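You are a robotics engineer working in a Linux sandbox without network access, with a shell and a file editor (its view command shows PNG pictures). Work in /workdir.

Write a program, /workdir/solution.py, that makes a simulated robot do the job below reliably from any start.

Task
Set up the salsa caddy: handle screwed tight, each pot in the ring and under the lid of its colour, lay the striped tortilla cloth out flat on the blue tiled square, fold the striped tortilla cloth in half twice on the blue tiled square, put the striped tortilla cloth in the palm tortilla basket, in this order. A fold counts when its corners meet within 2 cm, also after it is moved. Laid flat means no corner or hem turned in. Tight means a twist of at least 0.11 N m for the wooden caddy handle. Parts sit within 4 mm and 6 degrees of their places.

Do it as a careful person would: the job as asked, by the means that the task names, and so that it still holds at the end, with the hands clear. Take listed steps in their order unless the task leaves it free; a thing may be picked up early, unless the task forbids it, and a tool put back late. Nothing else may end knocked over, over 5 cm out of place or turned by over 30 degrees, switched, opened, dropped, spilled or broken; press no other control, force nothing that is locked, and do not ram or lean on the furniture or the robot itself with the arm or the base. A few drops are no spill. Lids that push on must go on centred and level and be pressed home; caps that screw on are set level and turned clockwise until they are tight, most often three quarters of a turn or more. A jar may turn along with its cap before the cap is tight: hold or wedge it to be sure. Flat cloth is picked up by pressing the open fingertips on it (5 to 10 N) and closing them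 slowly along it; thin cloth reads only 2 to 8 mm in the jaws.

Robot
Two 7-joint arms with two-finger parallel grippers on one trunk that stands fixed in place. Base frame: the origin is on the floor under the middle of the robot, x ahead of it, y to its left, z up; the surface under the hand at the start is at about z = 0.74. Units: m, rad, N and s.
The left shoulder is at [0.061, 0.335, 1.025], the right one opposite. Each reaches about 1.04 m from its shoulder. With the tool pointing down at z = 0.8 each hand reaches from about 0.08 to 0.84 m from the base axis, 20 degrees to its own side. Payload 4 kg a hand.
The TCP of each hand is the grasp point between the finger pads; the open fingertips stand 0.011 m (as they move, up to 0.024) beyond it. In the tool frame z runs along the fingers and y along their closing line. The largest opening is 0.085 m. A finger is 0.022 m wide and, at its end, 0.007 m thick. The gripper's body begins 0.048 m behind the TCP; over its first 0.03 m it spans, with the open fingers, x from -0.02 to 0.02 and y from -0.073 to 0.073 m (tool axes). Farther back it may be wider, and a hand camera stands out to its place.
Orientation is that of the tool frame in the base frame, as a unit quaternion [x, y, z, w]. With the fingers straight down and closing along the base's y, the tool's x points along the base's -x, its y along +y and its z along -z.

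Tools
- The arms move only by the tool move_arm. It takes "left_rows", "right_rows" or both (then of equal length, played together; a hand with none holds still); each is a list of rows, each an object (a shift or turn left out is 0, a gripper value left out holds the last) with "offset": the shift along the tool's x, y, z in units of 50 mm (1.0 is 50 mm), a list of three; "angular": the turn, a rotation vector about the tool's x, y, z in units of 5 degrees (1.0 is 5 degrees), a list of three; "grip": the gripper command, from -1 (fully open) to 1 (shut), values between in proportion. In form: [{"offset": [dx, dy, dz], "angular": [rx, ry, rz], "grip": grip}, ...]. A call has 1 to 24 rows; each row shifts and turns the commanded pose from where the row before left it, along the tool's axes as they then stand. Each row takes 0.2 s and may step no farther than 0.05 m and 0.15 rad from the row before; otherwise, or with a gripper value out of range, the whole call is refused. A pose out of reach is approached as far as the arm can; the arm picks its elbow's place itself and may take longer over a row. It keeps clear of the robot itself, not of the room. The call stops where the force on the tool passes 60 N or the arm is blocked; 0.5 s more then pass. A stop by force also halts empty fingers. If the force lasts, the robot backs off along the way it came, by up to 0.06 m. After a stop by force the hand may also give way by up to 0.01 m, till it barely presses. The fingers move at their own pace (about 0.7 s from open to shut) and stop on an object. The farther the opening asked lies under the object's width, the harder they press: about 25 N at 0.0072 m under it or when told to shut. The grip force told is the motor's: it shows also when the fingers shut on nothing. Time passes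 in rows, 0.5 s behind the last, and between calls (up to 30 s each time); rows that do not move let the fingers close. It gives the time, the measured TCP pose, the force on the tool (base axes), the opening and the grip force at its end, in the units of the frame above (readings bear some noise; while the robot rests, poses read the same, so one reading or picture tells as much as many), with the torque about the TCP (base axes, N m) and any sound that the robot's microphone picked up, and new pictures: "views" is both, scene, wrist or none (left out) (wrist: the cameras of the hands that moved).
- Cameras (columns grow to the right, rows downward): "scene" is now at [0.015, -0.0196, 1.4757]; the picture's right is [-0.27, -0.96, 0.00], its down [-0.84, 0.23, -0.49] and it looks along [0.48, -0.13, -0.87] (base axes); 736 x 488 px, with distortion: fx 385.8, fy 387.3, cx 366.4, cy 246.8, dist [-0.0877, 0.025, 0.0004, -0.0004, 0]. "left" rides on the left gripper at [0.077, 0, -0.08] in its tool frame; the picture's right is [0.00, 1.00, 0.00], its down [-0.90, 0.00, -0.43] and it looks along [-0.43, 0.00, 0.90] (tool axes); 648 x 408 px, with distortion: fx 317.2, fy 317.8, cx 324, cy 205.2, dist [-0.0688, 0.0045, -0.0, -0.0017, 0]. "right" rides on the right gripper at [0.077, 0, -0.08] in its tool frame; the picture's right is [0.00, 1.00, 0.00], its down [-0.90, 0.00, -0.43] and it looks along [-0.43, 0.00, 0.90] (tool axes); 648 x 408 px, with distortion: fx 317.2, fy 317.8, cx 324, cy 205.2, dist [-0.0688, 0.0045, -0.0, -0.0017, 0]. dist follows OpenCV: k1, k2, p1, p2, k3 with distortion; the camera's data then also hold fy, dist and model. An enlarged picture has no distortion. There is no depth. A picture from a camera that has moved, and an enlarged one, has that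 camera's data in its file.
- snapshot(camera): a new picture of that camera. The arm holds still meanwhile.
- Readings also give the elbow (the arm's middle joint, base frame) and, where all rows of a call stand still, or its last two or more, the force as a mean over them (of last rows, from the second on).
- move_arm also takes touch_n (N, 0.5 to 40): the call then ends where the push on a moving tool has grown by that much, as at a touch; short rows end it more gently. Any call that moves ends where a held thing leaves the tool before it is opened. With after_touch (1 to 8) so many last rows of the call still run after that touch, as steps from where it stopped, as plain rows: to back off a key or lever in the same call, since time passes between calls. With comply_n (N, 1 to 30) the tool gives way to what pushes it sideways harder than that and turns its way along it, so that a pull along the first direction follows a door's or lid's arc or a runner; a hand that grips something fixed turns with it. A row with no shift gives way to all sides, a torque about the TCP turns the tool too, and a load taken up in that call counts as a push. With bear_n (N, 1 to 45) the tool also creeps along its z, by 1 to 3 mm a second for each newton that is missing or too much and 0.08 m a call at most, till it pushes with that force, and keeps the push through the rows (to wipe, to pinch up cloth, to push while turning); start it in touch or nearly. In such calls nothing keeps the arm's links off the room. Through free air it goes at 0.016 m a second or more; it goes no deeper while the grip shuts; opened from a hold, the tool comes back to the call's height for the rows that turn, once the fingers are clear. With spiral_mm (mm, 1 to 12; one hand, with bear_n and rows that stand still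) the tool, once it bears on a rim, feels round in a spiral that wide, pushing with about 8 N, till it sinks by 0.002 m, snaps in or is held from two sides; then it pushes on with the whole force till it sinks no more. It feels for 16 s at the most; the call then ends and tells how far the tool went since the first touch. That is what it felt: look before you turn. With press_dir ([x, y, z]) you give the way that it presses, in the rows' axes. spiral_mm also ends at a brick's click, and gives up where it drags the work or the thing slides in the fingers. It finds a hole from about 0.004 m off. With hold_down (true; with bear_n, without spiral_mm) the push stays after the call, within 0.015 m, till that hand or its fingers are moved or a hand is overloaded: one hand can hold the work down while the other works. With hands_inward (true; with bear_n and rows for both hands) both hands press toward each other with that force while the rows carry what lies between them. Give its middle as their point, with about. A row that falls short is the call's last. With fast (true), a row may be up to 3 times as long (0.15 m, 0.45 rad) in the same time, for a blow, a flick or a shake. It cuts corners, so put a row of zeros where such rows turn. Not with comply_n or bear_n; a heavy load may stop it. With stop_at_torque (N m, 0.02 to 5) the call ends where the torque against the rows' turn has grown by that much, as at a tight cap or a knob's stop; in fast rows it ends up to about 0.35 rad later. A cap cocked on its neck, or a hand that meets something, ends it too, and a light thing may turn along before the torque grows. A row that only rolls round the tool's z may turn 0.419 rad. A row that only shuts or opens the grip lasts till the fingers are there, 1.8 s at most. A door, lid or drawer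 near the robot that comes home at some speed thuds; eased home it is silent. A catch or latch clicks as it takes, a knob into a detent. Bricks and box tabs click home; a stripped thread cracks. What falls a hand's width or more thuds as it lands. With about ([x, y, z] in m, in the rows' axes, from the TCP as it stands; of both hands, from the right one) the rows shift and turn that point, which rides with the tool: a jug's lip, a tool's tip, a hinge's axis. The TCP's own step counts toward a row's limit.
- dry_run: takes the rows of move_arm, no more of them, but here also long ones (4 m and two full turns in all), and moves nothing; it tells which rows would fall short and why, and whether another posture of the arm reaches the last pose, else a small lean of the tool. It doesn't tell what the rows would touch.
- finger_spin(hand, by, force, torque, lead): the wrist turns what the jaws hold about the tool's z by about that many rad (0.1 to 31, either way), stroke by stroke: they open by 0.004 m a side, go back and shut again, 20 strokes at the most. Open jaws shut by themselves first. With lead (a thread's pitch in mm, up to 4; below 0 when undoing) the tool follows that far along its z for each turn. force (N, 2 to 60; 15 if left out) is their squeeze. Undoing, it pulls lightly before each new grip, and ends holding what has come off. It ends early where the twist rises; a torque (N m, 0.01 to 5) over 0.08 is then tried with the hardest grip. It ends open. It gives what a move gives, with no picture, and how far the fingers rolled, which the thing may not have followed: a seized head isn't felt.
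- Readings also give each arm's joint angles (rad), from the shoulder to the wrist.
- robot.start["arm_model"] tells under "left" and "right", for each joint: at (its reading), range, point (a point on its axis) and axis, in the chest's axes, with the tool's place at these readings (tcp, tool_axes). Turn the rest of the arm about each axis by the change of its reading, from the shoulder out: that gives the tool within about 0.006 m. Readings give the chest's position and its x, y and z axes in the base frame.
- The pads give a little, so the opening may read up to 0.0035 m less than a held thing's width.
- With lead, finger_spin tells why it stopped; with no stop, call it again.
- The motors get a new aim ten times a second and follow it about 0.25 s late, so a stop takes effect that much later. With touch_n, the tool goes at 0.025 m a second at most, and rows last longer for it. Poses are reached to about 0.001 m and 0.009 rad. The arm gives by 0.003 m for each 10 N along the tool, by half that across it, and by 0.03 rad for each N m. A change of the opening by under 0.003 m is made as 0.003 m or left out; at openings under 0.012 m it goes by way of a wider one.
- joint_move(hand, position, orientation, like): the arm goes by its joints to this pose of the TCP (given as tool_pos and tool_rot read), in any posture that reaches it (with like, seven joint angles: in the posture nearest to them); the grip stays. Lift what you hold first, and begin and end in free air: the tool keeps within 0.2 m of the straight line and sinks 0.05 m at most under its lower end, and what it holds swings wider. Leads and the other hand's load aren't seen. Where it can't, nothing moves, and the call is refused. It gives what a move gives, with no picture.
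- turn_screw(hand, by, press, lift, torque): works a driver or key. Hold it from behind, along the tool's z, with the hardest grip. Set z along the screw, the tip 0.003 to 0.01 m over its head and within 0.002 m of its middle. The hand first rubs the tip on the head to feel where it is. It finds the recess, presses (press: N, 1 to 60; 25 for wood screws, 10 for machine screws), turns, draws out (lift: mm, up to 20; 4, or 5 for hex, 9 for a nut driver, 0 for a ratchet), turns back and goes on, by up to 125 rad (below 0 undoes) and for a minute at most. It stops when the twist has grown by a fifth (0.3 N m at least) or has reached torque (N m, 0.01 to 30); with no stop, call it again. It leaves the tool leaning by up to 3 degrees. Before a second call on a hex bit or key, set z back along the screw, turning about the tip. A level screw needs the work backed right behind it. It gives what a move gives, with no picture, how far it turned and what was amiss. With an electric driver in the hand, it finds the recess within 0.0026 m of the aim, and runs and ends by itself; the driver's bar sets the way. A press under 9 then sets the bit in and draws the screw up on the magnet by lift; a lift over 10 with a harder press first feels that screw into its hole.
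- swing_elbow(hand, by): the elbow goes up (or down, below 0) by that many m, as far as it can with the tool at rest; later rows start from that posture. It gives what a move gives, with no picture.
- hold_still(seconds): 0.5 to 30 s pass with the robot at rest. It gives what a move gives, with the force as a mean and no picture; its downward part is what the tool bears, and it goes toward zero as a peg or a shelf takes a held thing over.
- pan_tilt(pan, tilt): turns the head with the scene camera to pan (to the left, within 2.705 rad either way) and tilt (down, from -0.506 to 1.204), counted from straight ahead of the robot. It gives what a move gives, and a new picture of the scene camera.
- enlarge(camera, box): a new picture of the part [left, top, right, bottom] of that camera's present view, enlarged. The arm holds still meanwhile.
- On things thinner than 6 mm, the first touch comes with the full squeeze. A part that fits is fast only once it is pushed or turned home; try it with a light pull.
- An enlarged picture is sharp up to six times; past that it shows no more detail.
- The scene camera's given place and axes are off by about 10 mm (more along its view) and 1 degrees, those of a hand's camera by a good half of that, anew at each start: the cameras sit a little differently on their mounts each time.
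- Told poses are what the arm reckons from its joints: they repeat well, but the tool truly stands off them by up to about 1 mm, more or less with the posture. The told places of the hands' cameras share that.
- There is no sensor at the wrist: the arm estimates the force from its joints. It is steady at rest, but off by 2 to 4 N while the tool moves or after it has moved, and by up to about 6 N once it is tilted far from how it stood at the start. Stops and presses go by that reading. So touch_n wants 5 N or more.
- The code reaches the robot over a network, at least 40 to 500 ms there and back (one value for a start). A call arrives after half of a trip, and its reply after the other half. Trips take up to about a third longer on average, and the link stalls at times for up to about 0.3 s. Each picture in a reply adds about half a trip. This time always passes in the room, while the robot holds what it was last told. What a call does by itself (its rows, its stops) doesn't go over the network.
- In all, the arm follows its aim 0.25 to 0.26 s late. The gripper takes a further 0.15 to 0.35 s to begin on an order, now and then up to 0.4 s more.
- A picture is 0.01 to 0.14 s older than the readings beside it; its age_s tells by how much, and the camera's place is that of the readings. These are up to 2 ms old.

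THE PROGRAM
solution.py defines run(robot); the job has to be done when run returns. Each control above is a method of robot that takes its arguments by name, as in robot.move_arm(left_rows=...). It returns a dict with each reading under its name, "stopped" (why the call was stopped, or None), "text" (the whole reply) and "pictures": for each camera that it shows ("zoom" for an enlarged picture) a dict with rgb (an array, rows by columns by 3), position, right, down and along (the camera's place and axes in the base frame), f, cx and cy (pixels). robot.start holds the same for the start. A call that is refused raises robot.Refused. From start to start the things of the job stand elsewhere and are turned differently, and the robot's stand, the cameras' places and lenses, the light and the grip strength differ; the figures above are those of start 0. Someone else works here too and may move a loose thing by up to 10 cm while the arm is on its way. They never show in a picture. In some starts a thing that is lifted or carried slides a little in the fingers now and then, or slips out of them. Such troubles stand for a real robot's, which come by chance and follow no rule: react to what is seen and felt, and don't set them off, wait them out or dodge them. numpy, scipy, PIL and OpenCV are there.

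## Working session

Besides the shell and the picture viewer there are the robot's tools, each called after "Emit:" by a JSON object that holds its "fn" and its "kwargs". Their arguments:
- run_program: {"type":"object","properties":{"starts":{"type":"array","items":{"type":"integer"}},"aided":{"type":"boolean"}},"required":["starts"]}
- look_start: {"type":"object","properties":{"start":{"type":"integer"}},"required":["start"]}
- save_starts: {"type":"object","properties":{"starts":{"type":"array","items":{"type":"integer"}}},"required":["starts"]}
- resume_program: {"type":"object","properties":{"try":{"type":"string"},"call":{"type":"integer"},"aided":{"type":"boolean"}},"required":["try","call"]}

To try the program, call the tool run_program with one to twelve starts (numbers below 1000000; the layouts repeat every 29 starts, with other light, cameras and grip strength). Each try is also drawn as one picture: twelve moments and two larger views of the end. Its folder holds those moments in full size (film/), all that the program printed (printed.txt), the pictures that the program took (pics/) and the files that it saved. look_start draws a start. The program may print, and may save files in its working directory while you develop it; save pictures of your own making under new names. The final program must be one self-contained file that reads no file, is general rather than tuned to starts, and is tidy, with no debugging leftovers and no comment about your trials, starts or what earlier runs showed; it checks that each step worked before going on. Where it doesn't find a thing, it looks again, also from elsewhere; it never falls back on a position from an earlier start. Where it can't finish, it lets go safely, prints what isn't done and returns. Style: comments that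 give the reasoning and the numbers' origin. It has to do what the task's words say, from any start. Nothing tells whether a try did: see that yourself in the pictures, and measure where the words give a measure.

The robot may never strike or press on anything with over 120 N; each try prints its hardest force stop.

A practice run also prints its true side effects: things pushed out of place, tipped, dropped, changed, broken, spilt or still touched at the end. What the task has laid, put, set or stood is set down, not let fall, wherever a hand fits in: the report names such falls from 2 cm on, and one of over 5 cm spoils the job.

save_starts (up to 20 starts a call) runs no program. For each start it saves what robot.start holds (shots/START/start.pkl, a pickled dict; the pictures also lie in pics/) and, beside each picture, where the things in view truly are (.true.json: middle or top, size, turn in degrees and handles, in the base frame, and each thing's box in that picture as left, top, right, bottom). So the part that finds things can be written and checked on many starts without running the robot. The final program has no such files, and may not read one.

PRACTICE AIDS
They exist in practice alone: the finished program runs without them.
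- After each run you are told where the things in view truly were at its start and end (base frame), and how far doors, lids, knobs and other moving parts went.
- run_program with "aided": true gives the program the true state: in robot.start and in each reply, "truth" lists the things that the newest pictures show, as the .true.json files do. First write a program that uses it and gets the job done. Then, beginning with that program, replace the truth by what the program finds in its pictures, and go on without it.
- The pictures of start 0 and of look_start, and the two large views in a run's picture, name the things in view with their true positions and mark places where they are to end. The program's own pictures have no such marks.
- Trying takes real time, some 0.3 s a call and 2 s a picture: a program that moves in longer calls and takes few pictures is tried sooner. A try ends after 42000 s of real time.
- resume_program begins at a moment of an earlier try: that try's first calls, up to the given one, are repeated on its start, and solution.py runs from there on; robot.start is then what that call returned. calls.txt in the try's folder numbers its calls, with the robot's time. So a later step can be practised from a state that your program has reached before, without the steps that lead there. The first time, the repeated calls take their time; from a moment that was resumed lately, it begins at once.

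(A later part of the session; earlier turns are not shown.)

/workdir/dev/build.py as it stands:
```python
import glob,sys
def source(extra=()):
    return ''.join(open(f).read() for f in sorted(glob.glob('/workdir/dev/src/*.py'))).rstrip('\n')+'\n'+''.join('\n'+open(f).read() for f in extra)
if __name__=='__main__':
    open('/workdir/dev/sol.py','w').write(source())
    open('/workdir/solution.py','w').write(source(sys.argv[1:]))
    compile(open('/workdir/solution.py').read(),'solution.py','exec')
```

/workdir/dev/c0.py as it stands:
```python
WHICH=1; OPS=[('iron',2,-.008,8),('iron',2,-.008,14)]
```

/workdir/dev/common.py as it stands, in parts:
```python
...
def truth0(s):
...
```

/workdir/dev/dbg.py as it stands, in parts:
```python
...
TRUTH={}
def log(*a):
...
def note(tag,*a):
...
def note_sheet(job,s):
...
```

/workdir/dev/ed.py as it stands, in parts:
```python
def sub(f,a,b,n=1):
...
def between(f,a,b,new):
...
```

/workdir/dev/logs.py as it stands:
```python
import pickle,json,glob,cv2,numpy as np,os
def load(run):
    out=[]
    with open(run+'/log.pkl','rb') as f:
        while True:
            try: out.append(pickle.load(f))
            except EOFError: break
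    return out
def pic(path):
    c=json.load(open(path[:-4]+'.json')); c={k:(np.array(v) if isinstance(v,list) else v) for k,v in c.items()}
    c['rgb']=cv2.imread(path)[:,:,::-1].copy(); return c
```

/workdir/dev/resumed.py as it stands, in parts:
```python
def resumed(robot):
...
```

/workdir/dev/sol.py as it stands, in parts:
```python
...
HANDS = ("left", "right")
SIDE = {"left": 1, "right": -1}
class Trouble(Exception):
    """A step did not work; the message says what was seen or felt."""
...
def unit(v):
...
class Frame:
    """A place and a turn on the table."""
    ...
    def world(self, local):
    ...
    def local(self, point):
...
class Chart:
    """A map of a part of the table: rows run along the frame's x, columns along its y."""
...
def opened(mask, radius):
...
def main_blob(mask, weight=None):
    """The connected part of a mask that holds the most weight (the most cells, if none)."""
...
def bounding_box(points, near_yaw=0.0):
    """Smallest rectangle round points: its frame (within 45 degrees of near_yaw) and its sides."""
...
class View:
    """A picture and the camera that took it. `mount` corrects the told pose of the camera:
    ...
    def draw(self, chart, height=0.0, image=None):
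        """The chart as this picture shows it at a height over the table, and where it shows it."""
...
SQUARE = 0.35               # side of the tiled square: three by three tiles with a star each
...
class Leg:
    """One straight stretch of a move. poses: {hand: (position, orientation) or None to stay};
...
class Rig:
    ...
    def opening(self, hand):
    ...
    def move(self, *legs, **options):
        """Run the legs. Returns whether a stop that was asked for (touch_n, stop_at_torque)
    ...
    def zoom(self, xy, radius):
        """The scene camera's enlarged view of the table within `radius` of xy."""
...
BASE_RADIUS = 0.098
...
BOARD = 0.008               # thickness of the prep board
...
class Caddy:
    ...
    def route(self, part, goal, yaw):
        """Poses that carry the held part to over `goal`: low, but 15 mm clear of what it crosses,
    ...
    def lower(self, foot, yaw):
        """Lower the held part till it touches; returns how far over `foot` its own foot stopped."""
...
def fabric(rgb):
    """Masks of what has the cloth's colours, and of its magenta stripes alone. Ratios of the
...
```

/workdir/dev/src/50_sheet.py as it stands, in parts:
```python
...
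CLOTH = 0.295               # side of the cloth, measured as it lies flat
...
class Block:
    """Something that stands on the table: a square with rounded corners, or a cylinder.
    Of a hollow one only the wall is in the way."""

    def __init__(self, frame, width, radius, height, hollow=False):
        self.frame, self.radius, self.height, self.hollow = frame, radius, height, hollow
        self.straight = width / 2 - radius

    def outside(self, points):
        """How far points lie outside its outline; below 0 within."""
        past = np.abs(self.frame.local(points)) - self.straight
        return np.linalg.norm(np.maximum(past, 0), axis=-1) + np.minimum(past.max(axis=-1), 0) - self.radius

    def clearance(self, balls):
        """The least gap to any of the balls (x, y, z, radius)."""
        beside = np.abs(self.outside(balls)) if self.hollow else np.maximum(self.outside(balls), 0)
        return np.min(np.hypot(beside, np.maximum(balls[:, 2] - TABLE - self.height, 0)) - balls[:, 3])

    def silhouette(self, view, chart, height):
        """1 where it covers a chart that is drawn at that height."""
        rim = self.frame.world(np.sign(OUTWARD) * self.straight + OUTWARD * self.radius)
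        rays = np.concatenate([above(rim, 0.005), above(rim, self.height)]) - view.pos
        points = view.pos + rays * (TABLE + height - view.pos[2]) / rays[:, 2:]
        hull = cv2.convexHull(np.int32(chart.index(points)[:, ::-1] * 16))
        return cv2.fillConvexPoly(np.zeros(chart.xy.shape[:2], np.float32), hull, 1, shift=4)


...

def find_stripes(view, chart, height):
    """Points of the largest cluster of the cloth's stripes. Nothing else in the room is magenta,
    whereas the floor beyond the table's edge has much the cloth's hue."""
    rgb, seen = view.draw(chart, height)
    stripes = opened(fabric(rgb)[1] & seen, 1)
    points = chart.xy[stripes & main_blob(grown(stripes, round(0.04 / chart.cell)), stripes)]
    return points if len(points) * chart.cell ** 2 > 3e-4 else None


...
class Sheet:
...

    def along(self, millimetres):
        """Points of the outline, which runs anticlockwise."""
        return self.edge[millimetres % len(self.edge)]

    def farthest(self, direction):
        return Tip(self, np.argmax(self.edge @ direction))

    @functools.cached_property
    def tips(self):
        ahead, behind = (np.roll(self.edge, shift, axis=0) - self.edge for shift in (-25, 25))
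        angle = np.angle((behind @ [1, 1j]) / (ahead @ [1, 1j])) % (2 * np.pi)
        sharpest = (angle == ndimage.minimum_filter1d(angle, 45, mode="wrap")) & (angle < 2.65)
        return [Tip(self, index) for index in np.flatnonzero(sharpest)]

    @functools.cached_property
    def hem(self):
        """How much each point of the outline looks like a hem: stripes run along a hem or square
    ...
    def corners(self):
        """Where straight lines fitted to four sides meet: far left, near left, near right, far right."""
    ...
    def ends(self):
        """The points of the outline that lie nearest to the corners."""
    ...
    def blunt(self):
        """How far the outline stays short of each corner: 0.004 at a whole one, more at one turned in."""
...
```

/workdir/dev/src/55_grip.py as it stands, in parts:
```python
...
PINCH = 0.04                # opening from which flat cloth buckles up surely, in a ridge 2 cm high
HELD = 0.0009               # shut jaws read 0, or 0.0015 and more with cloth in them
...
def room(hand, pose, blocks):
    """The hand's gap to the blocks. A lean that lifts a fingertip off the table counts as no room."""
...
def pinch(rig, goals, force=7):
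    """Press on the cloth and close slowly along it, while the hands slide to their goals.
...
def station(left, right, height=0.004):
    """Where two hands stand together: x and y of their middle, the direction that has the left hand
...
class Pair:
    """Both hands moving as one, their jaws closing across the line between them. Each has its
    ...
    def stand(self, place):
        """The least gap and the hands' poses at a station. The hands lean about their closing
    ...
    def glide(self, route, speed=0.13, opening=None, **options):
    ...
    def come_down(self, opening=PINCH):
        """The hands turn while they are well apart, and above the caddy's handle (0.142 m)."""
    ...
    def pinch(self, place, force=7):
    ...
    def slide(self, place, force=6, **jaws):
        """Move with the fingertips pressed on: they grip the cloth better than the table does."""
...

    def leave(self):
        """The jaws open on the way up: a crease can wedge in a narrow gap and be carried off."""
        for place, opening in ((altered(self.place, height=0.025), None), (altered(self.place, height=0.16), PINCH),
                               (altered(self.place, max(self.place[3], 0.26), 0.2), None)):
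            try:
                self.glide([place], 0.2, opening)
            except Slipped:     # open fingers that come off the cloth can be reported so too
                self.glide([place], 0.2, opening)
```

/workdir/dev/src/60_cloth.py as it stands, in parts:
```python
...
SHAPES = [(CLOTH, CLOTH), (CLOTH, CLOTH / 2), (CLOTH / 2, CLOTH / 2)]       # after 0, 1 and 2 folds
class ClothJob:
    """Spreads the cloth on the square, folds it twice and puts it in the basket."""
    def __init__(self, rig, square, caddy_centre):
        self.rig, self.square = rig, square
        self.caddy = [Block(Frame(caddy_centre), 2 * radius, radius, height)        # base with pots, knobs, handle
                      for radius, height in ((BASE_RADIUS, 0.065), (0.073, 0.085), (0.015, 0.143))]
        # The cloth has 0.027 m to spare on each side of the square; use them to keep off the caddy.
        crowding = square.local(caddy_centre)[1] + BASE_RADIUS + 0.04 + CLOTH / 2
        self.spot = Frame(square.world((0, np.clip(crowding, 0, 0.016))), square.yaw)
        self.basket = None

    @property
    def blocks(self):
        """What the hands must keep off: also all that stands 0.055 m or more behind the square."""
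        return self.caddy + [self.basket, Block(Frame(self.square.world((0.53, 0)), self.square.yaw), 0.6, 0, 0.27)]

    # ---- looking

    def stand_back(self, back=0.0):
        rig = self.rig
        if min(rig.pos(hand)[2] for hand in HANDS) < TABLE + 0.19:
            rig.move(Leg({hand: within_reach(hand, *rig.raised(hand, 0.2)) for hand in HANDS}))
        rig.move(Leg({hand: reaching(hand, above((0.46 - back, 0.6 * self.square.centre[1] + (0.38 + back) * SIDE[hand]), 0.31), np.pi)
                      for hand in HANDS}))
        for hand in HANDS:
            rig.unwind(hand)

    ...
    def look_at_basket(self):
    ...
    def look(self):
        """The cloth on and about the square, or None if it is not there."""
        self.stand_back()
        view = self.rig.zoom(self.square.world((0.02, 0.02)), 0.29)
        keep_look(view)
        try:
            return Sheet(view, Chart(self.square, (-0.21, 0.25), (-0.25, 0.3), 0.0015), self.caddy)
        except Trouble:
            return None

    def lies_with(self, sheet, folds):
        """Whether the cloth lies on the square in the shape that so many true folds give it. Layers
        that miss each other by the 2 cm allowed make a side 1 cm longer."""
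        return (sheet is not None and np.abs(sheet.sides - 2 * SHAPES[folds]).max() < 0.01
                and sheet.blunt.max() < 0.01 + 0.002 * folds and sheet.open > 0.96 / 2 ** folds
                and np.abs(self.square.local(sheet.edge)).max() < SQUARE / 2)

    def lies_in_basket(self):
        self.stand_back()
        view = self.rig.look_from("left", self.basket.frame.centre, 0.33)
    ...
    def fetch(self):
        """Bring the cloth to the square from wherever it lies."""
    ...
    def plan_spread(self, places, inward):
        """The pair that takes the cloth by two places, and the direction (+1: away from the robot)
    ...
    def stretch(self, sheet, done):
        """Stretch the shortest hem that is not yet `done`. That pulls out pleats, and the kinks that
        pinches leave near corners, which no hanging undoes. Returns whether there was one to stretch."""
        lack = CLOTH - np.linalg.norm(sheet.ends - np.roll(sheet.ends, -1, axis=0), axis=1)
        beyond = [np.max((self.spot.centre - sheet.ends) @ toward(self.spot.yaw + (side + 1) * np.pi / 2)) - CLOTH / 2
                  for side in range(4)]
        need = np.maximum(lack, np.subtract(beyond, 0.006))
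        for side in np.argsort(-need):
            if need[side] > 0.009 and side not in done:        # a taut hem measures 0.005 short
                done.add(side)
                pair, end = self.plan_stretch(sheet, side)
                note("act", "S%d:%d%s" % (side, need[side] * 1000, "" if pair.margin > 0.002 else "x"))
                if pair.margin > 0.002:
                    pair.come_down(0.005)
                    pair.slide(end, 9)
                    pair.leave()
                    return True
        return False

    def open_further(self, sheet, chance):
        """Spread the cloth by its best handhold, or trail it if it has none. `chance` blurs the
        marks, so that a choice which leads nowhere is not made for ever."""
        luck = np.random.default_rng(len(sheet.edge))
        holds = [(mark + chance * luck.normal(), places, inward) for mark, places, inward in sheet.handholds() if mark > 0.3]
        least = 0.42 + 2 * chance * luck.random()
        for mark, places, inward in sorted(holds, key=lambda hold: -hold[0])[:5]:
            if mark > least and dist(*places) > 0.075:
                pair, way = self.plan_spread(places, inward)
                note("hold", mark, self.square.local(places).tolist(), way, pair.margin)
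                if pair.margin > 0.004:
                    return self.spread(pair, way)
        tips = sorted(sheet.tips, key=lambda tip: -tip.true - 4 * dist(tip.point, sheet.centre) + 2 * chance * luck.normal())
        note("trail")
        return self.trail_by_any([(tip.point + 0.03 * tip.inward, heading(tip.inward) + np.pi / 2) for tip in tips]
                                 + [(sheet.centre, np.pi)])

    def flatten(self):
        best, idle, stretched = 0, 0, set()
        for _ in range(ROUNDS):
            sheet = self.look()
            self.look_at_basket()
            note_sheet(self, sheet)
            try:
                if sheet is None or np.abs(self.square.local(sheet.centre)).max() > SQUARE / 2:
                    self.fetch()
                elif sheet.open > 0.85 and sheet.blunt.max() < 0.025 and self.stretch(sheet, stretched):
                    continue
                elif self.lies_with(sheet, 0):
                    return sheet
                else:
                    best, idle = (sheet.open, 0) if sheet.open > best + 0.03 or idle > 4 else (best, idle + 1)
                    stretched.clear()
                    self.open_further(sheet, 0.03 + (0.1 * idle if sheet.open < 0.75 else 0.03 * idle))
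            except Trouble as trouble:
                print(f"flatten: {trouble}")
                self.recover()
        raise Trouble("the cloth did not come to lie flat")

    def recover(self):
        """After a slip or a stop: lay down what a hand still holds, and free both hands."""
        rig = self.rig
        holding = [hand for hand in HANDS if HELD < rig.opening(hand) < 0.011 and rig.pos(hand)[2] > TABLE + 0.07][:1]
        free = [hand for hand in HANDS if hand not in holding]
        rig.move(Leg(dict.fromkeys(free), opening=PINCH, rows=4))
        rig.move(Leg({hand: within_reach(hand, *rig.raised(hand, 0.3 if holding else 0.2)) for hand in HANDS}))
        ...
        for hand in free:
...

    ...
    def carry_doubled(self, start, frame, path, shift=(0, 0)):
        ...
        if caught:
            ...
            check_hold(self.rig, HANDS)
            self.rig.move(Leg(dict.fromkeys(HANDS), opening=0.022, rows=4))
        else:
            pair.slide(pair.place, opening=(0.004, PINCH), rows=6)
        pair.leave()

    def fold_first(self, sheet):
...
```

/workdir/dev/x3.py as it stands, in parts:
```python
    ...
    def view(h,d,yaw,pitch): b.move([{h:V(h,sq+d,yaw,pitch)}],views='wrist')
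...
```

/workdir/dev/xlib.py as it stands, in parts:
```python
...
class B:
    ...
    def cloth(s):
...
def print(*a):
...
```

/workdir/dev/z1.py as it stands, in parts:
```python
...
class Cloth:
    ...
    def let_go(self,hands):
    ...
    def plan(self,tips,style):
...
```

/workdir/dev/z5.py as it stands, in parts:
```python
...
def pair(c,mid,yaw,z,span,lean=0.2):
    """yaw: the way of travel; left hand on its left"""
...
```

```bash
cd /workdir/dev && cat > t1.py <<'EOF'
from common import *
for s in range(29):
    T=truth0(s); b=T.get('purple prep board'); q=T.get('blue tiled square')
    if not b or not q: print(s,'-'); continue
    st=pickle.load(open(f'/workdir/shots/{s}/start.pkl','rb')); v=View(st['pictures']['scene'],'scene',np.zeros(6))
    c=np.array(b['centre']); sq=np.array(q.get('centre',q.get('top')))
    ch=Chart(Frame(c),(-.1,.1),(-.12,.12),.004); rgb,seen=v.draw(ch,.008)
    r,g,bl=np.log(np.moveaxis(rgb,-1,0)+.02); w,p=r-bl,(r+bl)/2-g; m=seen&(p>.15)&(w<.12)
    print(s,((c-sq)[:2]*1e3).round(),b.get('size'),b.get('turn'),'sq',sq[:2],'%.2f'%m.mean(),*([np.percentile(w[m],[5,50,95]),np.percentile(p[m],[5,50,95])] if m.sum()>10 else ()))
print(b)
EOF
python3 t1.py
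```

```text
0 [ -90. -355.] [0.3, 0.16, 0.008] None sq [ 0.415 -0.12 ] 0.26 [0.052 0.095 0.115] [0.157 0.182 0.292]
1 [ -87. -356.] [0.3, 0.16, 0.008] None sq [0.465 0.03 ] 0.42 [0.084 0.104 0.116] [0.174 0.19  0.237]
2 [ -90. -355.] [0.3, 0.16, 0.008] None sq [0.565 0.03 ] 0.46 [0.025 0.056 0.091] [0.226 0.256 0.327]
3 [ -90. -355.] [0.3, 0.16, 0.008] None sq [ 0.515 -0.02 ] 0.41 [0.049 0.073 0.109] [0.214 0.238 0.281]
4 [ -90. -355.] [0.3, 0.16, 0.008] None sq [0.565 0.03 ] 0.41 [0.059 0.08  0.109] [0.158 0.181 0.223]
5 [ -93. -339.] [0.3, 0.16, 0.008] None sq [ 0.615 -0.02 ] 0.39 [0.092 0.108 0.118] [0.172 0.183 0.22 ]
6 [ -96. -346.] [0.3, 0.16, 0.008] None sq [ 0.465 -0.02 ] 0.28 [0.093 0.111 0.118] [0.213 0.242 0.291]
7 [ -92. -316.] [0.3, 0.16, 0.008] None sq [0.515 0.03 ] 0.01 [0.009 0.087 0.111] [0.188 0.35  0.404]
8 [ -90. -355.] [0.3, 0.16, 0.008] None sq [0.465 0.03 ] 0.01 [0.025 0.105 0.119] [0.201 0.262 0.331]
9 [ -90. -355.] [0.3, 0.16, 0.008] None sq [0.565 0.03 ] 0.01 [0.034 0.108 0.119] [0.192 0.229 0.356]
10 [ -82. -375.] [0.3, 0.16, 0.008] None sq [ 0.415 -0.07 ] 0.54 [0.005 0.031 0.064] [0.221 0.245 0.288]
11 [ -90. -355.] [0.3, 0.16, 0.008] None sq [0.565 0.03 ] 0.54 [0.009 0.066 0.092] [0.185 0.207 0.253]
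12 [ -90. -355.] [0.3, 0.16, 0.008] None sq [ 0.415 -0.07 ] 0.01 [0.022 0.098 0.117] [0.213 0.257 0.329]
13 [ -96. -359.] [0.3, 0.16, 0.008] None sq [ 0.415 -0.07 ] 0.00
14 [ -91. -352.] [0.3, 0.16, 0.008] None sq [0.415 0.03 ] 0.15 [0.1   0.113 0.119] [0.181 0.208 0.236]
15 [ -88. -341.] [0.3, 0.16, 0.008] None sq [0.565 0.03 ] 0.07 [0.107 0.116 0.12 ] [0.169 0.194 0.231]
16 [-103. -363.] [0.3, 0.16, 0.008] None sq [0.465 0.08 ] 0.25 [-0.019  0.021  0.064] [0.151 0.167 0.244]
17 [ -89. -351.] [0.3, 0.16, 0.008] None sq [ 0.415 -0.12 ] 0.00
18 [ -90. -355.] [0.3, 0.16, 0.008] None sq [ 0.515 -0.07 ] 0.02 [0.069 0.117 0.12 ] [0.185 0.212 0.285]
19 [ -90. -355.] [0.3, 0.16, 0.008] None sq [0.415 0.03 ] 0.57 [0.018 0.046 0.08 ] [0.232 0.269 0.36 ]
20 [ -74. -359.] [0.3, 0.16, 0.008] None sq [0.465 0.03 ] 0.05 [0.038 0.083 0.116] [0.162 0.196 0.234]
21 [ -90. -355.] [0.3, 0.16, 0.008] None sq [ 0.415 -0.12 ] 0.45 [-0.002  0.045  0.085] [0.193 0.219 0.306]
22 [ -90. -355.] [0.3, 0.16, 0.008] None sq [ 0.465 -0.02 ] 0.00
23 [ -88. -327.] [0.3, 0.16, 0.008] None sq [0.465 0.03 ] 0.01 [0.019 0.098 0.116] [0.182 0.259 0.358]
24 [-103. -352.] [0.3, 0.16, 0.008] None sq [0.465 0.03 ] 0.43 [0.069 0.087 0.114] [0.186 0.209 0.228]
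25 [ -90. -355.] [0.3, 0.16, 0.008] None sq [ 0.515 -0.02 ] 0.23 [0.062 0.104 0.118] [0.199 0.229 0.275]
26 [ -90. -355.] [0.3, 0.16, 0.008] None sq [ 0.415 -0.02 ] 0.00
27 [ -90. -355.] [0.3, 0.16, 0.008] None sq [0.565 0.13 ] 0.45 [0.03  0.04  0.057] [0.155 0.169 0.231]
28 [ -90. -355.] [0.3, 0.16, 0.008] None sq [0.515 0.03 ] 0.23 [0.101 0.112 0.119] [0.2   0.214 0.252]
{'name': 'purple prep board', 'centre': [0.425, -0.325, 0.744], 'size': [0.3, 0.16, 0.008], 'yaw': -90.0, 'tilt': 0, 'foot_top_z': [0.74, 0.748], 'box': [-14, 53, 14, 117]}
```

```bash
cd /workdir/dev && sed -n 1,62p src/10_camera.py; cat ed.py; cat > t1.py <<'EOF'
from common import *
for run in sorted(glob.glob('/workdir/runs/0[12][89]_*')):
    f=sorted(glob.glob(run+'/look*.pkl'))
    if not f: continue
    c,y,m,T=pickle.load(open(run+'/cal.pkl','rb')); sq=Frame(c,y)
    tag,p,t=pickle.load(open(f[0],'rb')); v=View(p,'scene',m['scene'])
    ch=Chart(sq,(-.13,-.05),(-.27,-.24),.002); rgb,seen=v.draw(ch,.008)
    r,g,b=np.log(np.moveaxis(rgb,-1,0)+.02)
    print(run[-8:],'%.2f'%seen.mean(),np.median((r-g)[seen]).round(2),np.median((b-g)[seen]).round(2),fabric(rgb)[0][seen].mean().round(2))
EOF
python3 t1.py
```

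```text
# ---------------------------------------------------------------- cameras

# What the open fingers hide of a hand camera's picture (left half, pixels; the right half
# mirrors it), with room for the camera sitting 6 mm off its place.
FINGER_OUTLINE = np.array([[0, 328], [70, 322], [155, 238], [222, 238], [236, 320], [208, 408], [0, 408]])
WOOD = np.array([1.0, 0.8, 0.56], np.float32)   # the table's colour, as measured; white is then about 1.2


def balanced(rgb):
    """The picture with its exposure and colour cast taken out: the bare table is the grey card."""
    pixels = rgb[::3, ::3].reshape(-1, 3).astype(np.float32)
    red, green, blue = pixels.T
    wood = (red > 1.08 * green) & (red < 1.6 * green) & (green > 1.15 * blue) & (green < 1.9 * blue) & (green > 70)
    gain = WOOD / np.median(pixels[wood], axis=0) if wood.mean() > 0.02 else 0.6 / pixels.mean()
    return rgb * np.float32(gain)


class View:
    """A picture and the camera that took it. `mount` corrects the told pose of the camera:
    a shift and a rotation vector, both in the camera's own axes."""

    def __init__(self, picture, camera, mount=np.zeros(6)):
        self.picture, self.camera = picture, camera
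        u, _, vt = np.linalg.svd(np.array([picture["right"], picture["down"], picture["along"]]).T)
        self.pos = np.asarray(picture["position"]) + u @ vt @ mount[:3]
        self.rot = u @ vt @ turned(mount[3:6])
        self.focal = np.array([picture["f"], picture.get("fy", picture["f"])])
        self.middle = np.array([picture["cx"], picture["cy"]]) - 0.5    # from pixel edges to centres
        self.lens = np.asarray(picture.get("dist", np.zeros(5)), float)

    def rgb(self):
        return balanced(self.picture["rgb"])

    def free(self):
        """1 where the picture is clear of its border and of the hand's own fingers."""
        free = np.zeros(self.rgb.shape[:2], np.float32)
        free[2:-2, 2:-2] = 1
        if self.camera != "scene":
            mirrored = FINGER_OUTLINE * [-1, 1] + [free.shape[1], 0]
            cv2.fillPoly(free, [FINGER_OUTLINE, mirrored], 0)
        return free

    def project(self, points):
        local = (np.asarray(points) - self.pos) @ self.rot
        depth = np.maximum(local[..., 2], 1e-3)
        x, y = local[..., 0] / depth, local[..., 1] / depth
        k1, k2, p1, p2, k3 = self.lens
        r2 = np.minimum(x * x + y * y, 3.0)     # the polynomial is void outside the picture
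        radial = 1 + r2 * (k1 + r2 * (k2 + r2 * k3))
        bent = (x * radial + 2 * p1 * x * y + p2 * (r2 + 2 * x * x),
                y * radial + 2 * p2 * x * y + p1 * (r2 + 2 * y * y))
        return np.stack(bent, axis=-1) * self.focal + self.middle

    def at_pixels(self, pixels, image=None):
        """Bilinear samples of the picture (or of a layer made from it); 0 outside it."""
        image = self.rgb if image is None else image
        grid = np.clip(pixels, -9, 9999).astype(np.float32).reshape(len(pixels), -1, 2)
        return cv2.remap(image, grid, None, cv2.INTER_LINEAR).reshape(pixels.shape[:-1] + image.shape[2:])

    def shows(self, pixels):
def sub(f,a,b,n=1):
    p='/workdir/dev/'+(f if '/' in f or not f[0].isdigit() else 'src/'+f); s=open(p).read()
    assert s.count(a)>=1,('missing',f,a[:60])
    assert n!=1 or s.count(a)==1,('many',f,a[:60])
    open(p,'w').write(s.replace(a,b))
def between(f,a,b,new):
    p='/workdir/dev/'+(f if '/' in f or not f[0].isdigit() else 'src/'+f); s=open(p).read()
    i=s.index(a); j=s.index(b,i+1) if b else len(s)
    open(p,'w').write(s[:i]+new+s[j:])
_start24 1.00 0.23 0.29 0.21
_start14 1.00 0.22 0.28 0.05
_start16 1.00 0.15 0.21 0.28
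_start17 1.00 0.19 0.21 0.23
_start18 1.00 0.18 0.3 0.05
_start24 1.00 0.2 0.29 0.04
_start37 1.00 0.18 0.33 0.0
_start43 1.00 0.21 0.3 0.33
_start45 1.00 0.18 0.28 0.26
_start46 1.00 0.2 0.24 0.2
_start47 1.00 0.21 0.3 0.0
_start53 1.00 0.19 0.3 0.18
9_start8 1.00 0.21 0.28 0.0
_start60 1.00 0.39 0.56 0.0
_start63 1.00 0.23 0.33 0.0
_start65 1.00 0.22 0.33 0.0
_start67 1.00 0.14 0.25 0.0
_start72 1.00 0.19 0.33 0.0
_start73 1.00 0.29 0.47 0.0
_start76 1.00 0.23 0.4 0.0
_start85 1.00 0.28 0.27 0.0
```

```bash
cd /workdir/dev && grep -n "BOARD\|OUTWARD =" src/*.py | head; python3 - <<'EOF'
from ed import *
sub('50_sheet.py','''def find_stripes(view''','''def find_board(view, square):
    """The purple prep board right of the square, in a list that is empty if it is not seen."""
    chart = Chart(square, (-0.22, 0.1), (-0.5, -0.1), 0.002)
    rgb, seen = view.draw(chart, BOARD)
    red, green, blue = np.moveaxis(cv2.GaussianBlur(rgb, (0, 0), 1), -1, 0)
    purple = main_blob(opened(seen & (np.minimum(red, blue) > 1.07 * green), 6))
    return [Block(*bounding_box(chart.xy[purple]), 0, BOARD)] if purple.any() else []


def find_stripes(view''')
sub('50_sheet.py','a square with rounded corners, or a cylinder.','a box with rounded corners, or a cylinder.')
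between('50_sheet.py','    def farthest(','    @functools.cached_property\n    def tips','')
between('60_cloth.py','''        self.caddy = [Block''','    # ---- looking','''        self.stand_back()
        self.beside = [Block(Frame(caddy_centre), 2 * radius, radius, height)       # base with pots, knobs, handle
                       for radius, height in ((BASE_RADIUS, 0.065), (0.073, 0.085), (0.015, 0.143))]
        self.beside += find_board(rig.zoom(square.world((-0.08, -0.3)), 0.22), square)
        # The cloth has 0.027 m to spare on each side of the square; use them to leave the fingers room.
        hem = square.world(np.linspace((-CLOTH / 2, -CLOTH / 2), (CLOTH / 2, -CLOTH / 2), 30))
        crowding = 0.045 - min(block.outside(hem).min() for block in self.beside)
        self.spot = Frame(square.world((0, np.clip(crowding, 0, 0.014))), square.yaw)
        note("board", [(square.local(b.frame.centre), b.straight) for b in self.beside[3:]], crowding)
        self.basket = None

    @property
    def blocks(self):
        """What the hands must keep off: also all that stands 0.055 m or more behind the square."""
        return self.beside + [self.basket, Block(Frame(self.square.world((0.53, 0)), self.square.yaw), 0.6, 0, 0.27)]

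''')
sub('60_cloth.py','0.0015), self.caddy)','0.0015), self.beside)')
sub('60_cloth.py','''    def stand_back(self, back=0.0):
        rig = self.rig
''','''    def stand_back(self):
        """Take both hands out of the head's view of the square."""
        rig = self.rig
''')
sub('60_cloth.py','(0.46 - back, 0.6 * self.square.centre[1] + (0.38 + back) * SIDE[hand])','(0.46, 0.6 * self.square.centre[1] + 0.38 * SIDE[hand])')
sub('60_cloth.py','''np.abs(sheet.sides - 2 * SHAPES[folds]).max() < 0.01
''','''np.abs(sheet.sides - 2 * SHAPES[folds]).max() < (0.01 if folds else 0.016)
''')
sub('60_cloth.py','if need[side] > 0.009 and side not in done:        # a taut hem measures 0.005 short','if need[side] > 0.014 and side not in done:        # a smooth hem measures up to 0.012 short')
sub('60_cloth.py','''    def open_further(self, sheet, chance):''','''    def uncurl(self, sheet, done):
        """A pinch can leave a corner locked in a curl, which no hanging undoes either. If it curls
        upward, its tip stands free at the corner's mirror image in the crease: one hand takes it
        there and draws it out, while the other holds the cloth. Returns whether there was one to try."""
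        rig = self.rig
        for number in np.argsort(-sheet.blunt):
            corner, depth = sheet.corners[number], sheet.blunt[number]
            if not 0.01 < depth < 0.045 or ("corner", number) in done:
                continue
            done.add(("corner", number))
            inward = unit(sheet.ends[number] - corner)
            hold = corner + 0.21 * unit(inward + unit(sheet.centre - corner))
            way = (2 * depth - 0.004, np.clip(depth / 4, 0.004, 0.007)), (depth, 0.6 * depth), (-0.01, 0.006)
            routes = [[station(*[corner + along * inward, hold][::order], height) for along, height in way] for order in (1, -1)]
            pair, route, (puller, holder) = max(
                ((Pair(rig, self.blocks, route), route, hands) for route, hands in zip(routes, (HANDS, HANDS[::-1]))
                 if abs(route[0][2]) < 1.9), key=lambda plan: plan[0].margin)
            note("act", "U%d:%d%s" % (number, depth * 1000, "" if pair.margin > 0.002 else "x"))
            if pair.margin > 0.002:
                pair.come_down()
                rig.move(Leg({puller: None}, opening=(PINCH, 0), rows=8), Leg({puller: None}, rows=2))
                note("act", "%.1f" % (rig.opening(puller) * 1000))
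                if rig.opening(puller) > HELD and pinch(rig, {holder: pair.stand(route[0])[1][holder]}):
                    done -= set(range(4))
                    with contextlib.suppress(Slipped):      # taut cloth leaves the jaws at about 4 N
                        pair.glide(route[1:], 0.08)
                pair.let_go(PINCH)
                return True
        return False

    def open_further(self, sheet, chance, turn_over):''')
sub('60_cloth.py','self.plan_spread(places, inward)\n','self.plan_spread(places, -inward if turn_over else inward)\n')
between('60_cloth.py','    def flatten(self):','    def recover(self):','''    def flatten(self):
        best, idle, curled, done = 0, 0, 0, set()
        for _ in range(ROUNDS):
            sheet = self.look()
            self.look_at_basket()
            note_sheet(self, sheet)
            try:
                if sheet is None or np.abs(self.square.local(sheet.centre)).max() > SQUARE / 2:
                    self.fetch()
                elif sheet.open > 0.85 and (sheet.blunt.max() < 0.025 and self.stretch(sheet, done) or self.uncurl(sheet, done)):
                    continue
                elif self.lies_with(sheet, 0):
                    return sheet
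                else:
                    best, idle = (sheet.open, 0) if sheet.open > best + 0.03 or idle > 4 else (best, idle + 1)
                    # A corner that has outlasted a hanging and two pulls is curled downward: turn the cloth over.
                    curled = curled + 1 if sheet.open > 0.85 and sheet.blunt.max() > 0.01 else 0
                    done.clear()
                    note("act", "over" * (curled > 0 and curled % 2 == 0))
                    self.open_further(sheet, 0.03 + idle * (0.1 if sheet.open < 0.75 else 0.03), curled > 0 and curled % 2 == 0)
            except Trouble as trouble:
                print(f"flatten: {trouble}")
                self.recover()
        raise Trouble("the cloth did not come to lie flat")

''')
sub('55_grip.py','''    def leave(self):
        """The jaws open on the way up: a crease can wedge in a narrow gap and be carried off."""
''','''    def let_go(self, opening):
        self.rig.move(Leg(dict.fromkeys(HANDS), opening=opening, rows=4))
        self.leave()

    def leave(self):
        """The jaws open on the way up, so that no crease stays wedged between them."""
''')
sub('60_cloth.py','''            self.rig.move(Leg(dict.fromkeys(HANDS), opening=0.022, rows=4))
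        else:
            pair.slide(pair.place, opening=(0.004, PINCH), rows=6)
        pair.leave()
''','''            pair.let_go(0.022)
        else:
            pair.slide(pair.place, opening=(0.004, PINCH), rows=6)
            pair.leave()
''')
EOF
cat > z18.py <<'EOF'
def run(robot):
    rig,sq=resumed(robot)
    try:
        c=ClothJob(rig,sq,np.array(TRUTH['stone caddy base']['centre'][:2]))
        if FLIP:
            s=c.look(); c.look_at_basket(); note_sheet(c,s); c.open_further(s,0,True)
        c.flatten(); log('NOTE DONE')
    except Exception: log(_tb.format_exc())
ROUNDS=18
EOF
echo "FLIP=True" > c0.py; python3 build.py dbg.py resumed.py z18.py c0.py
```

```text
src/30_parts.py:15:BOARD = 0.008               # thickness of the prep board
src/30_parts.py:67:OUTWARD = toward(np.arange(60) * 2 * np.pi / 60).T
src/30_parts.py:160:    return fit_part(views, Part("handle", "brown", above(chart.xy[np.unravel_index(np.argmax(score), score.shape)], BOARD)),
src/40_caddy.py:157:        heights = [max([BOARD] + [top for place, radius, top in self.layout.obstacles(part)
```

Emit:
{"fn": "resume_program", "kwargs": {"try": "028_start76", "call": 402, "aided": true}}

```text
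start 76: the program ran to its end; ended at 1745 s after 322 calls; force stops 0; side effects: none; picture: runs/065_start76/film.png
truly, at the start (base frame, m): stone caddy base middle [0.658, -0.358, 0.756], turned 92.0 degrees; red salsa pot middle [0.455, -0.256, 0.765], turned -4.0 degrees; red pot lid middle [0.373, -0.584, 0.761], turned -153.0 degrees; green salsa pot middle [0.499, -0.383, 0.769], turned 38.0 degrees; green pot lid middle [0.346, -0.379, 0.763], turned 87.0 degrees; white cream pot middle [0.395, -0.47, 0.769], turned -126.0 degrees; white pot lid middle [0.37, -0.291, 0.763], turned 167.0 degrees; wooden caddy handle middle [0.455, -0.545, 0.81], turned -90.0 degrees; striped tortilla cloth middle [0.707, 0.329, 0.756], its own corners [[0.773, 0.249, 0.741], [0.765, 0.332, 0.744], [0.699, 0.348, 0.766], [0.747, 0.293, 0.77]], 21% lying open; blue tiled square top [0.515, -0.07, 0.74], turned 90.0 degrees; tortilla basket top [0.446, 0.239, 0.745], turned -95.0 degrees; purple prep board middle [0.425, -0.425, 0.744], turned -90.0 degrees; palm tortilla basket middle [0.446, 0.239, 0.76], turned -95.0 degrees
truly, at the end (base frame, m): stone caddy base middle [0.65, -0.379, 0.756], turned 92.0 degrees; red salsa pot middle [0.586, -0.381, 0.779], turned -49.0 degrees; red pot lid middle [0.586, -0.382, 0.809], turned -148.0 degrees; green salsa pot middle [0.683, -0.433, 0.779], turned 26.0 degrees; white cream pot middle [0.68, -0.322, 0.779], turned -105.0 degrees; striped tortilla cloth middle [0.492, -0.045, 0.744], its own corners [[0.582, 0.112, 0.741], [0.378, 0.053, 0.741], [0.367, -0.196, 0.741], [0.615, -0.148, 0.747]], 80% lying open; blue tiled square top [0.515, -0.07, 0.74], turned 90.0 degrees; tortilla basket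 top [0.446, 0.239, 0.745], turned -95.0 degrees; palm tortilla basket middle [0.446, 0.239, 0.76], turned -95.0 degrees; purple prep board middle [0.425, -0.425, 0.744], turned -90.0 degrees
```

```bash
cd /workdir/dev && python3 seq.py '065*' && grep "NOTE board" ../runs/065*/out.txt; python3 lk.py 6 260 - 065:1-18
```

```text
065_start76 | 1:0.97 H1.5+ | 2:0.80  H1.5+ | 3:0.86 U2:27 0.0 | 4:0.86  H1.1+ sT234 | 5:0.86 U1:30 0.0 | 6:0.86 over H1.1- sT220 | 7:0.72  H1.1+ sT240 | 8:0.66  H1.5+ sT149 | 9:0.85  H1.2+ sT207 | 10:0.94 U1:27 0.0 | 11:0.93 U3:28 0.0 | 12:0.93  H1.2- | 13:0.80  H1.1+ | 14:0.78  H1.1- | 15:0.77  H1.0+ | 16:0.81  H1.0+ [a pinch got no cloth] | 17:0.79  H1.2+ sT190 | 18:0.79  H1.0+ sF259 | 19:0.84  H0.8- sT221
NOTE board [(array([-0.092, -0.352]), array([0.078, 0.148]))] -0.0115
```

View /workdir/view/a.png

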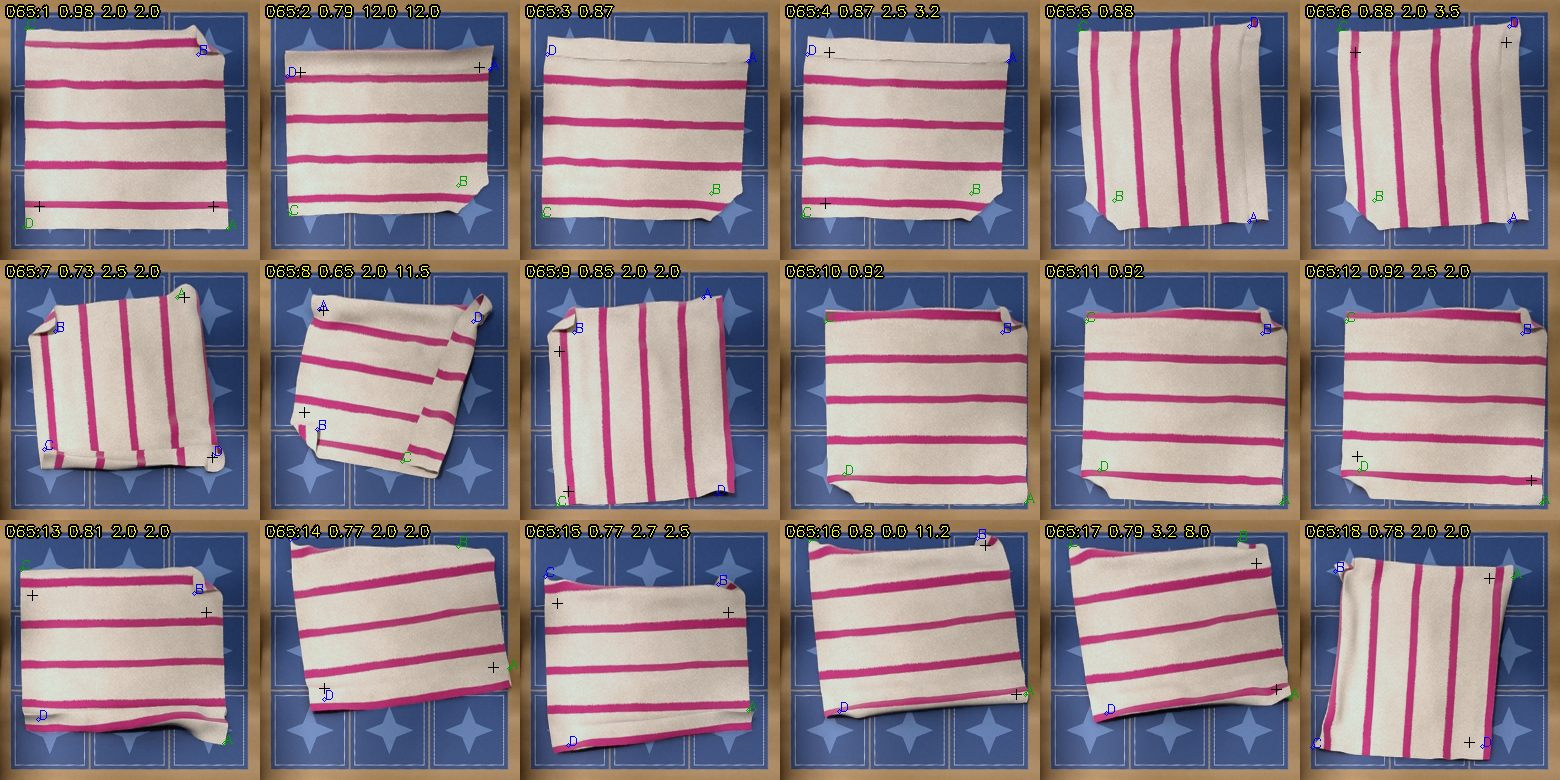

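```bash
cd /workdir/dev && cat > kinks.py <<'EOF'
import sys,glob,re,numpy as np
R=[]
for r in sys.argv[1:]:
  for run in sorted(glob.glob('/workdir/runs/'+r)):
    c=None;hold=None
    for l in open(run+'/out.txt'):
        if l.startswith('NOTE hold'): hold=np.array(eval(re.search(r'\[\[.*\]\]',l).group(0)))*1e3
        if l.startswith(('PRINT','NOTE trail')): hold=None
        if l.startswith('NOTE look'):
            m=re.search(r'([\d.]+) (\[\[.*\]\])',l)
            if not m: continue
            o,n=float(m.group(1)),np.array(eval(m.group(2)),float)
            if hold is not None and c is not None and o>.8:
                ii=[np.argmin(np.linalg.norm(c[:,:2]-p,axis=1)) for p in hold]
                if (ii[0]-ii[1])%2==1:
                  for p,i,j in zip(hold,ii,ii[::-1]):
                    k=(2*i-j)%4; a=c[j,:2]-c[i,:2]; L=np.linalg.norm(a); a/=L; d=p-c[i,:2]
                    before=np.linalg.norm(c[k]-c[i])
                    if L>255 and np.linalg.norm(d)<70: R.append((d@a,abs(a[0]*d[1]-a[1]*d[0]),np.linalg.norm(n[k]-n[i]),before,'ABCD'[i]+'ABCD'[j].lower(),'LR'[int(n[i,1]<n[j,1])],run.split('start')[-1]+':'+l.split()[2]))
            c=n;hold=None
for a,b,s,be,n,h,r in sorted(R,key=lambda x:(x[4],x[0])): print('%s %s %3d %3d %3d>%3d%s %-6s'%(n,h,a,b,be,s,'*' if s<278 else ' ',r),end=' | ' )
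EOF
python3 kinks.py '019*' '028*' | fold -w 192
```

```text
Ab L   5  18 285>284  37:5   | Ab L  13  26 274>276* 47:9   | Ab R  18  22 251>288  16:10  | Ab L  19  32 295>295  60:10  | Ab L  21  15 238>231* 43:5   | Ab L  22  33 291>294  85:11  | Ab L  
23  32 233>293  72:4   | Ab L  23  19 205>238* 43:4   | Ab L  23  31 107>240* 85:4   | Ab R  24  32 295>291  63:22  | Ab L  24  32 261>271* 73:6   | Ab L  26  10 192>254* 67:4   | Ad R  16   0
 243>226* 47:12  | Ad R  16  19 274>247* 16:12  | Ad R  17  19 289>277* 37:8   | Ad L  18  19 283>279  24:9   | Ad R  18  19 262>271* 45:4   | Ad R  19  17 237>258* 53:9   | Ad R  19  16 258>2
58* 53:10  | Ad L  19  18 284>286  24:7   | Ad R  19  19 297>278  17:7   | Ad L  20  32 247>254* 76:21  | Ad R  20  19 255>264* 37:4   | Ad R  20  30 252>248* 65:9   | Ad L  20  18 282>274* 47
:5   | Ad R  20  34 255>253* 76:18  | Ad R  20  32 260>258* 76:11  | Ad R  20  25 254>258* 76:5   | Ad L  20  36 254>255* 76:22  | Ad R  21  33 282>281  67:21  | Ad R  21  32 253>255* 76:19  |
 Ad R  21  32 258>259* 76:7   | Ad R  21  32 258>258* 76:12  | Ad R  21  30 258>258* 76:6   | Ad R  21  31 258>259* 76:14  | Ad R  21  31 259>257* 76:15  | Ad R  21  16 292>274* 16:11  | Ad R 
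 21  31 258>258* 76:13  | Ad R  21  31 258>258* 76:9   | Ad R  21  32 258>260* 76:10  | Ad R  21  32 259>258* 76:8   | Ad R  21  31 213>255* 76:17  | Ad L  22  15 274>275* 47:6   | Ad R  23  1
3 245>229* 47:10  | Ad R  23  19 261>261* 53:12  | Ad R  23  12 234>246* 14:4   | Ad L  23  16 275>279  47:7   | Ad R  24  33 269>258* 67:9   | Ad L  24  15 279>263* 47:8   | Ba R   4  13 173>
269* 67:4   | Ba L  11   6 234>220* 16:10  | Ba R  16  18 285>274* 43:5   | Ba R  18  16  88>285  43:4   | Ba L  19  33 294>295  63:22  | Ba R  19  19 285>262* 47:9   | Ba R  20  30 294>295  8
5:11  | Ba R  20  31 274>261* 73:6   | Ba R  20  18 283>288  37:5   | Ba R  20  31  93>264* 72:4   | Ba R  21  34 293>293  60:10  | Ba R  22  35 209>279  85:4   | Bc R  13   1 246>232* 14:5   
| Bc L  14  18 260>288  46:5   | Bc R  16  17 263>248* 14:8   | Bc R  16   6 247>241* 16:13  | Bc R  20  16 246>245* 14:10  | Bc R  20  16 248>246* 14:9   | Bc R  20  19 226>229* 47:13  | Bc L
  20  31 294>294  63:14  | Bc L  21  30 295>290  63:19  | Bc L  21  31 296>292  63:11  | Bc L  21  12 116>285  60:6   | Bc L  23  11 286>283  24:8   | Bc L  26   5 276>282  47:4   | Bc R  27  
13 229>243* 47:11  | Bc R  30   8 245>250* 14:11  | Cb R  11  18 196>188* 24:8   | Cb L  14  15 219>223* 14:8   | Cb L  16  21 251>208* 14:5   | Cb L  17  24 227>212* 14:11  | Cb L  17  21 243
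>248* 16:13  | Cb R  18  15 251>290  46:5   | Cb L  19  19 223>220* 14:9   | Cb R  19  32 290>265* 63:14  | Cb R  20  31 269>253* 63:11  | Cb R  20  31 286>285  63:19  | Cb L  21  16 236>231* 
47:11  | Cb R  22  18 254>277* 47:4   | Cb L  22   5 209>219* 47:13  | Cb R  23   7 106>242* 60:6   | Cb L  24  13 220>227* 14:10  | Cd L  17  14 260>234* 16:9   | Cd R  18  20 288>293  37:6  
 | Cd R  18  18 286>281  17:4   | Cd L  18  15 260>246* 53:11  | Cd R  19  15 161>216* 53:8   | Cd L  19  14 263>251* 53:13  | Cd R  19  18 292>287  24:12  | Cd L  20  34 277>281  67:17  | Cd 
L  20  19 275>285  18:4   | Cd L  20  32 278>280  67:14  | Cd L  22  17 239>260* 16:8   | Cd R  23  16 274>282  43:6   | Cd R  23  31 257>257* 76:20  | Cd R  24  18 263>233* 8:13   | Da L   7 
 17 270>259* 53:12  | Da R   9  11 164>196* 24:7   | Da L  14  15 275>243* 16:12  | Da R  16  12 188>278  24:9   | Da R  16   4 241>224* 47:8   | Da L  16  19 188>274* 45:4   | Da R  17  19 27
7>263* 47:5   | Da L  17  21 278>280  53:10  | Da R  17   2 247>241* 47:7   | Da R  18  16 263>247* 47:6   | Da L  18   0 231>209* 47:12  | Da L  18  17 292>286  37:8   | Da L  18  17 284>275*
 16:11  | Da L  18  32 297>295  67:9   | Da L  19  18 276>284  37:4   | Da L  19  32 291>291  76:8   | Da L  19  32 292>291  76:10  | Da L  19  31 291>291  76:14  | Da L  19  32 291>292  76:9 
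  | Da L  20  31 290>291  76:19  | Da R  20  34 294>293  76:22  | Da L  20  31 291>291  76:6   | Da L  20  31 292>290  76:18  | Da L  20  31 292>291  76:13  | Da L  21  16 283>276* 17:7   | Da
 L  21  32 266>292  76:17  | Da L  21  32 291>289  76:11  | Da L  21  31 291>291  76:7   | Da L  21  31 291>292  76:15  | Da L  22  31 289>292  76:12  | Da L  22  33 296>295  67:21  | Da L  22
  33 291>294  65:9   | Da R  23  34 295>294  76:21  | Da L  23  29 218>291  76:5   | Da L  24  14 261>278  53:9   | Da L  27   9 257>236* 47:10  | Dc L  -2  10 274>286  8:13   | Dc R   1   1 2
55>255* 53:13  | Dc L  15  15 285>280  24:12  | Dc L  16  19  68>286  53:8   | Dc R  17  16 287>251* 16:9   | Dc R  17  21 273>290  18:4   | Dc L  18  18 147>291  17:4   | Dc R  19  19 292>274
* 53:11  | Dc R  19  35 293>296  67:17  | Dc L  19  19 284>266* 37:6   | Dc L  20  32 299>297  76:20  | Dc R  20  17 255>287  16:8   | Dc L  22  11 231>285  43:6   | Dc R  25  32 299>296  67:1
4  | 
```

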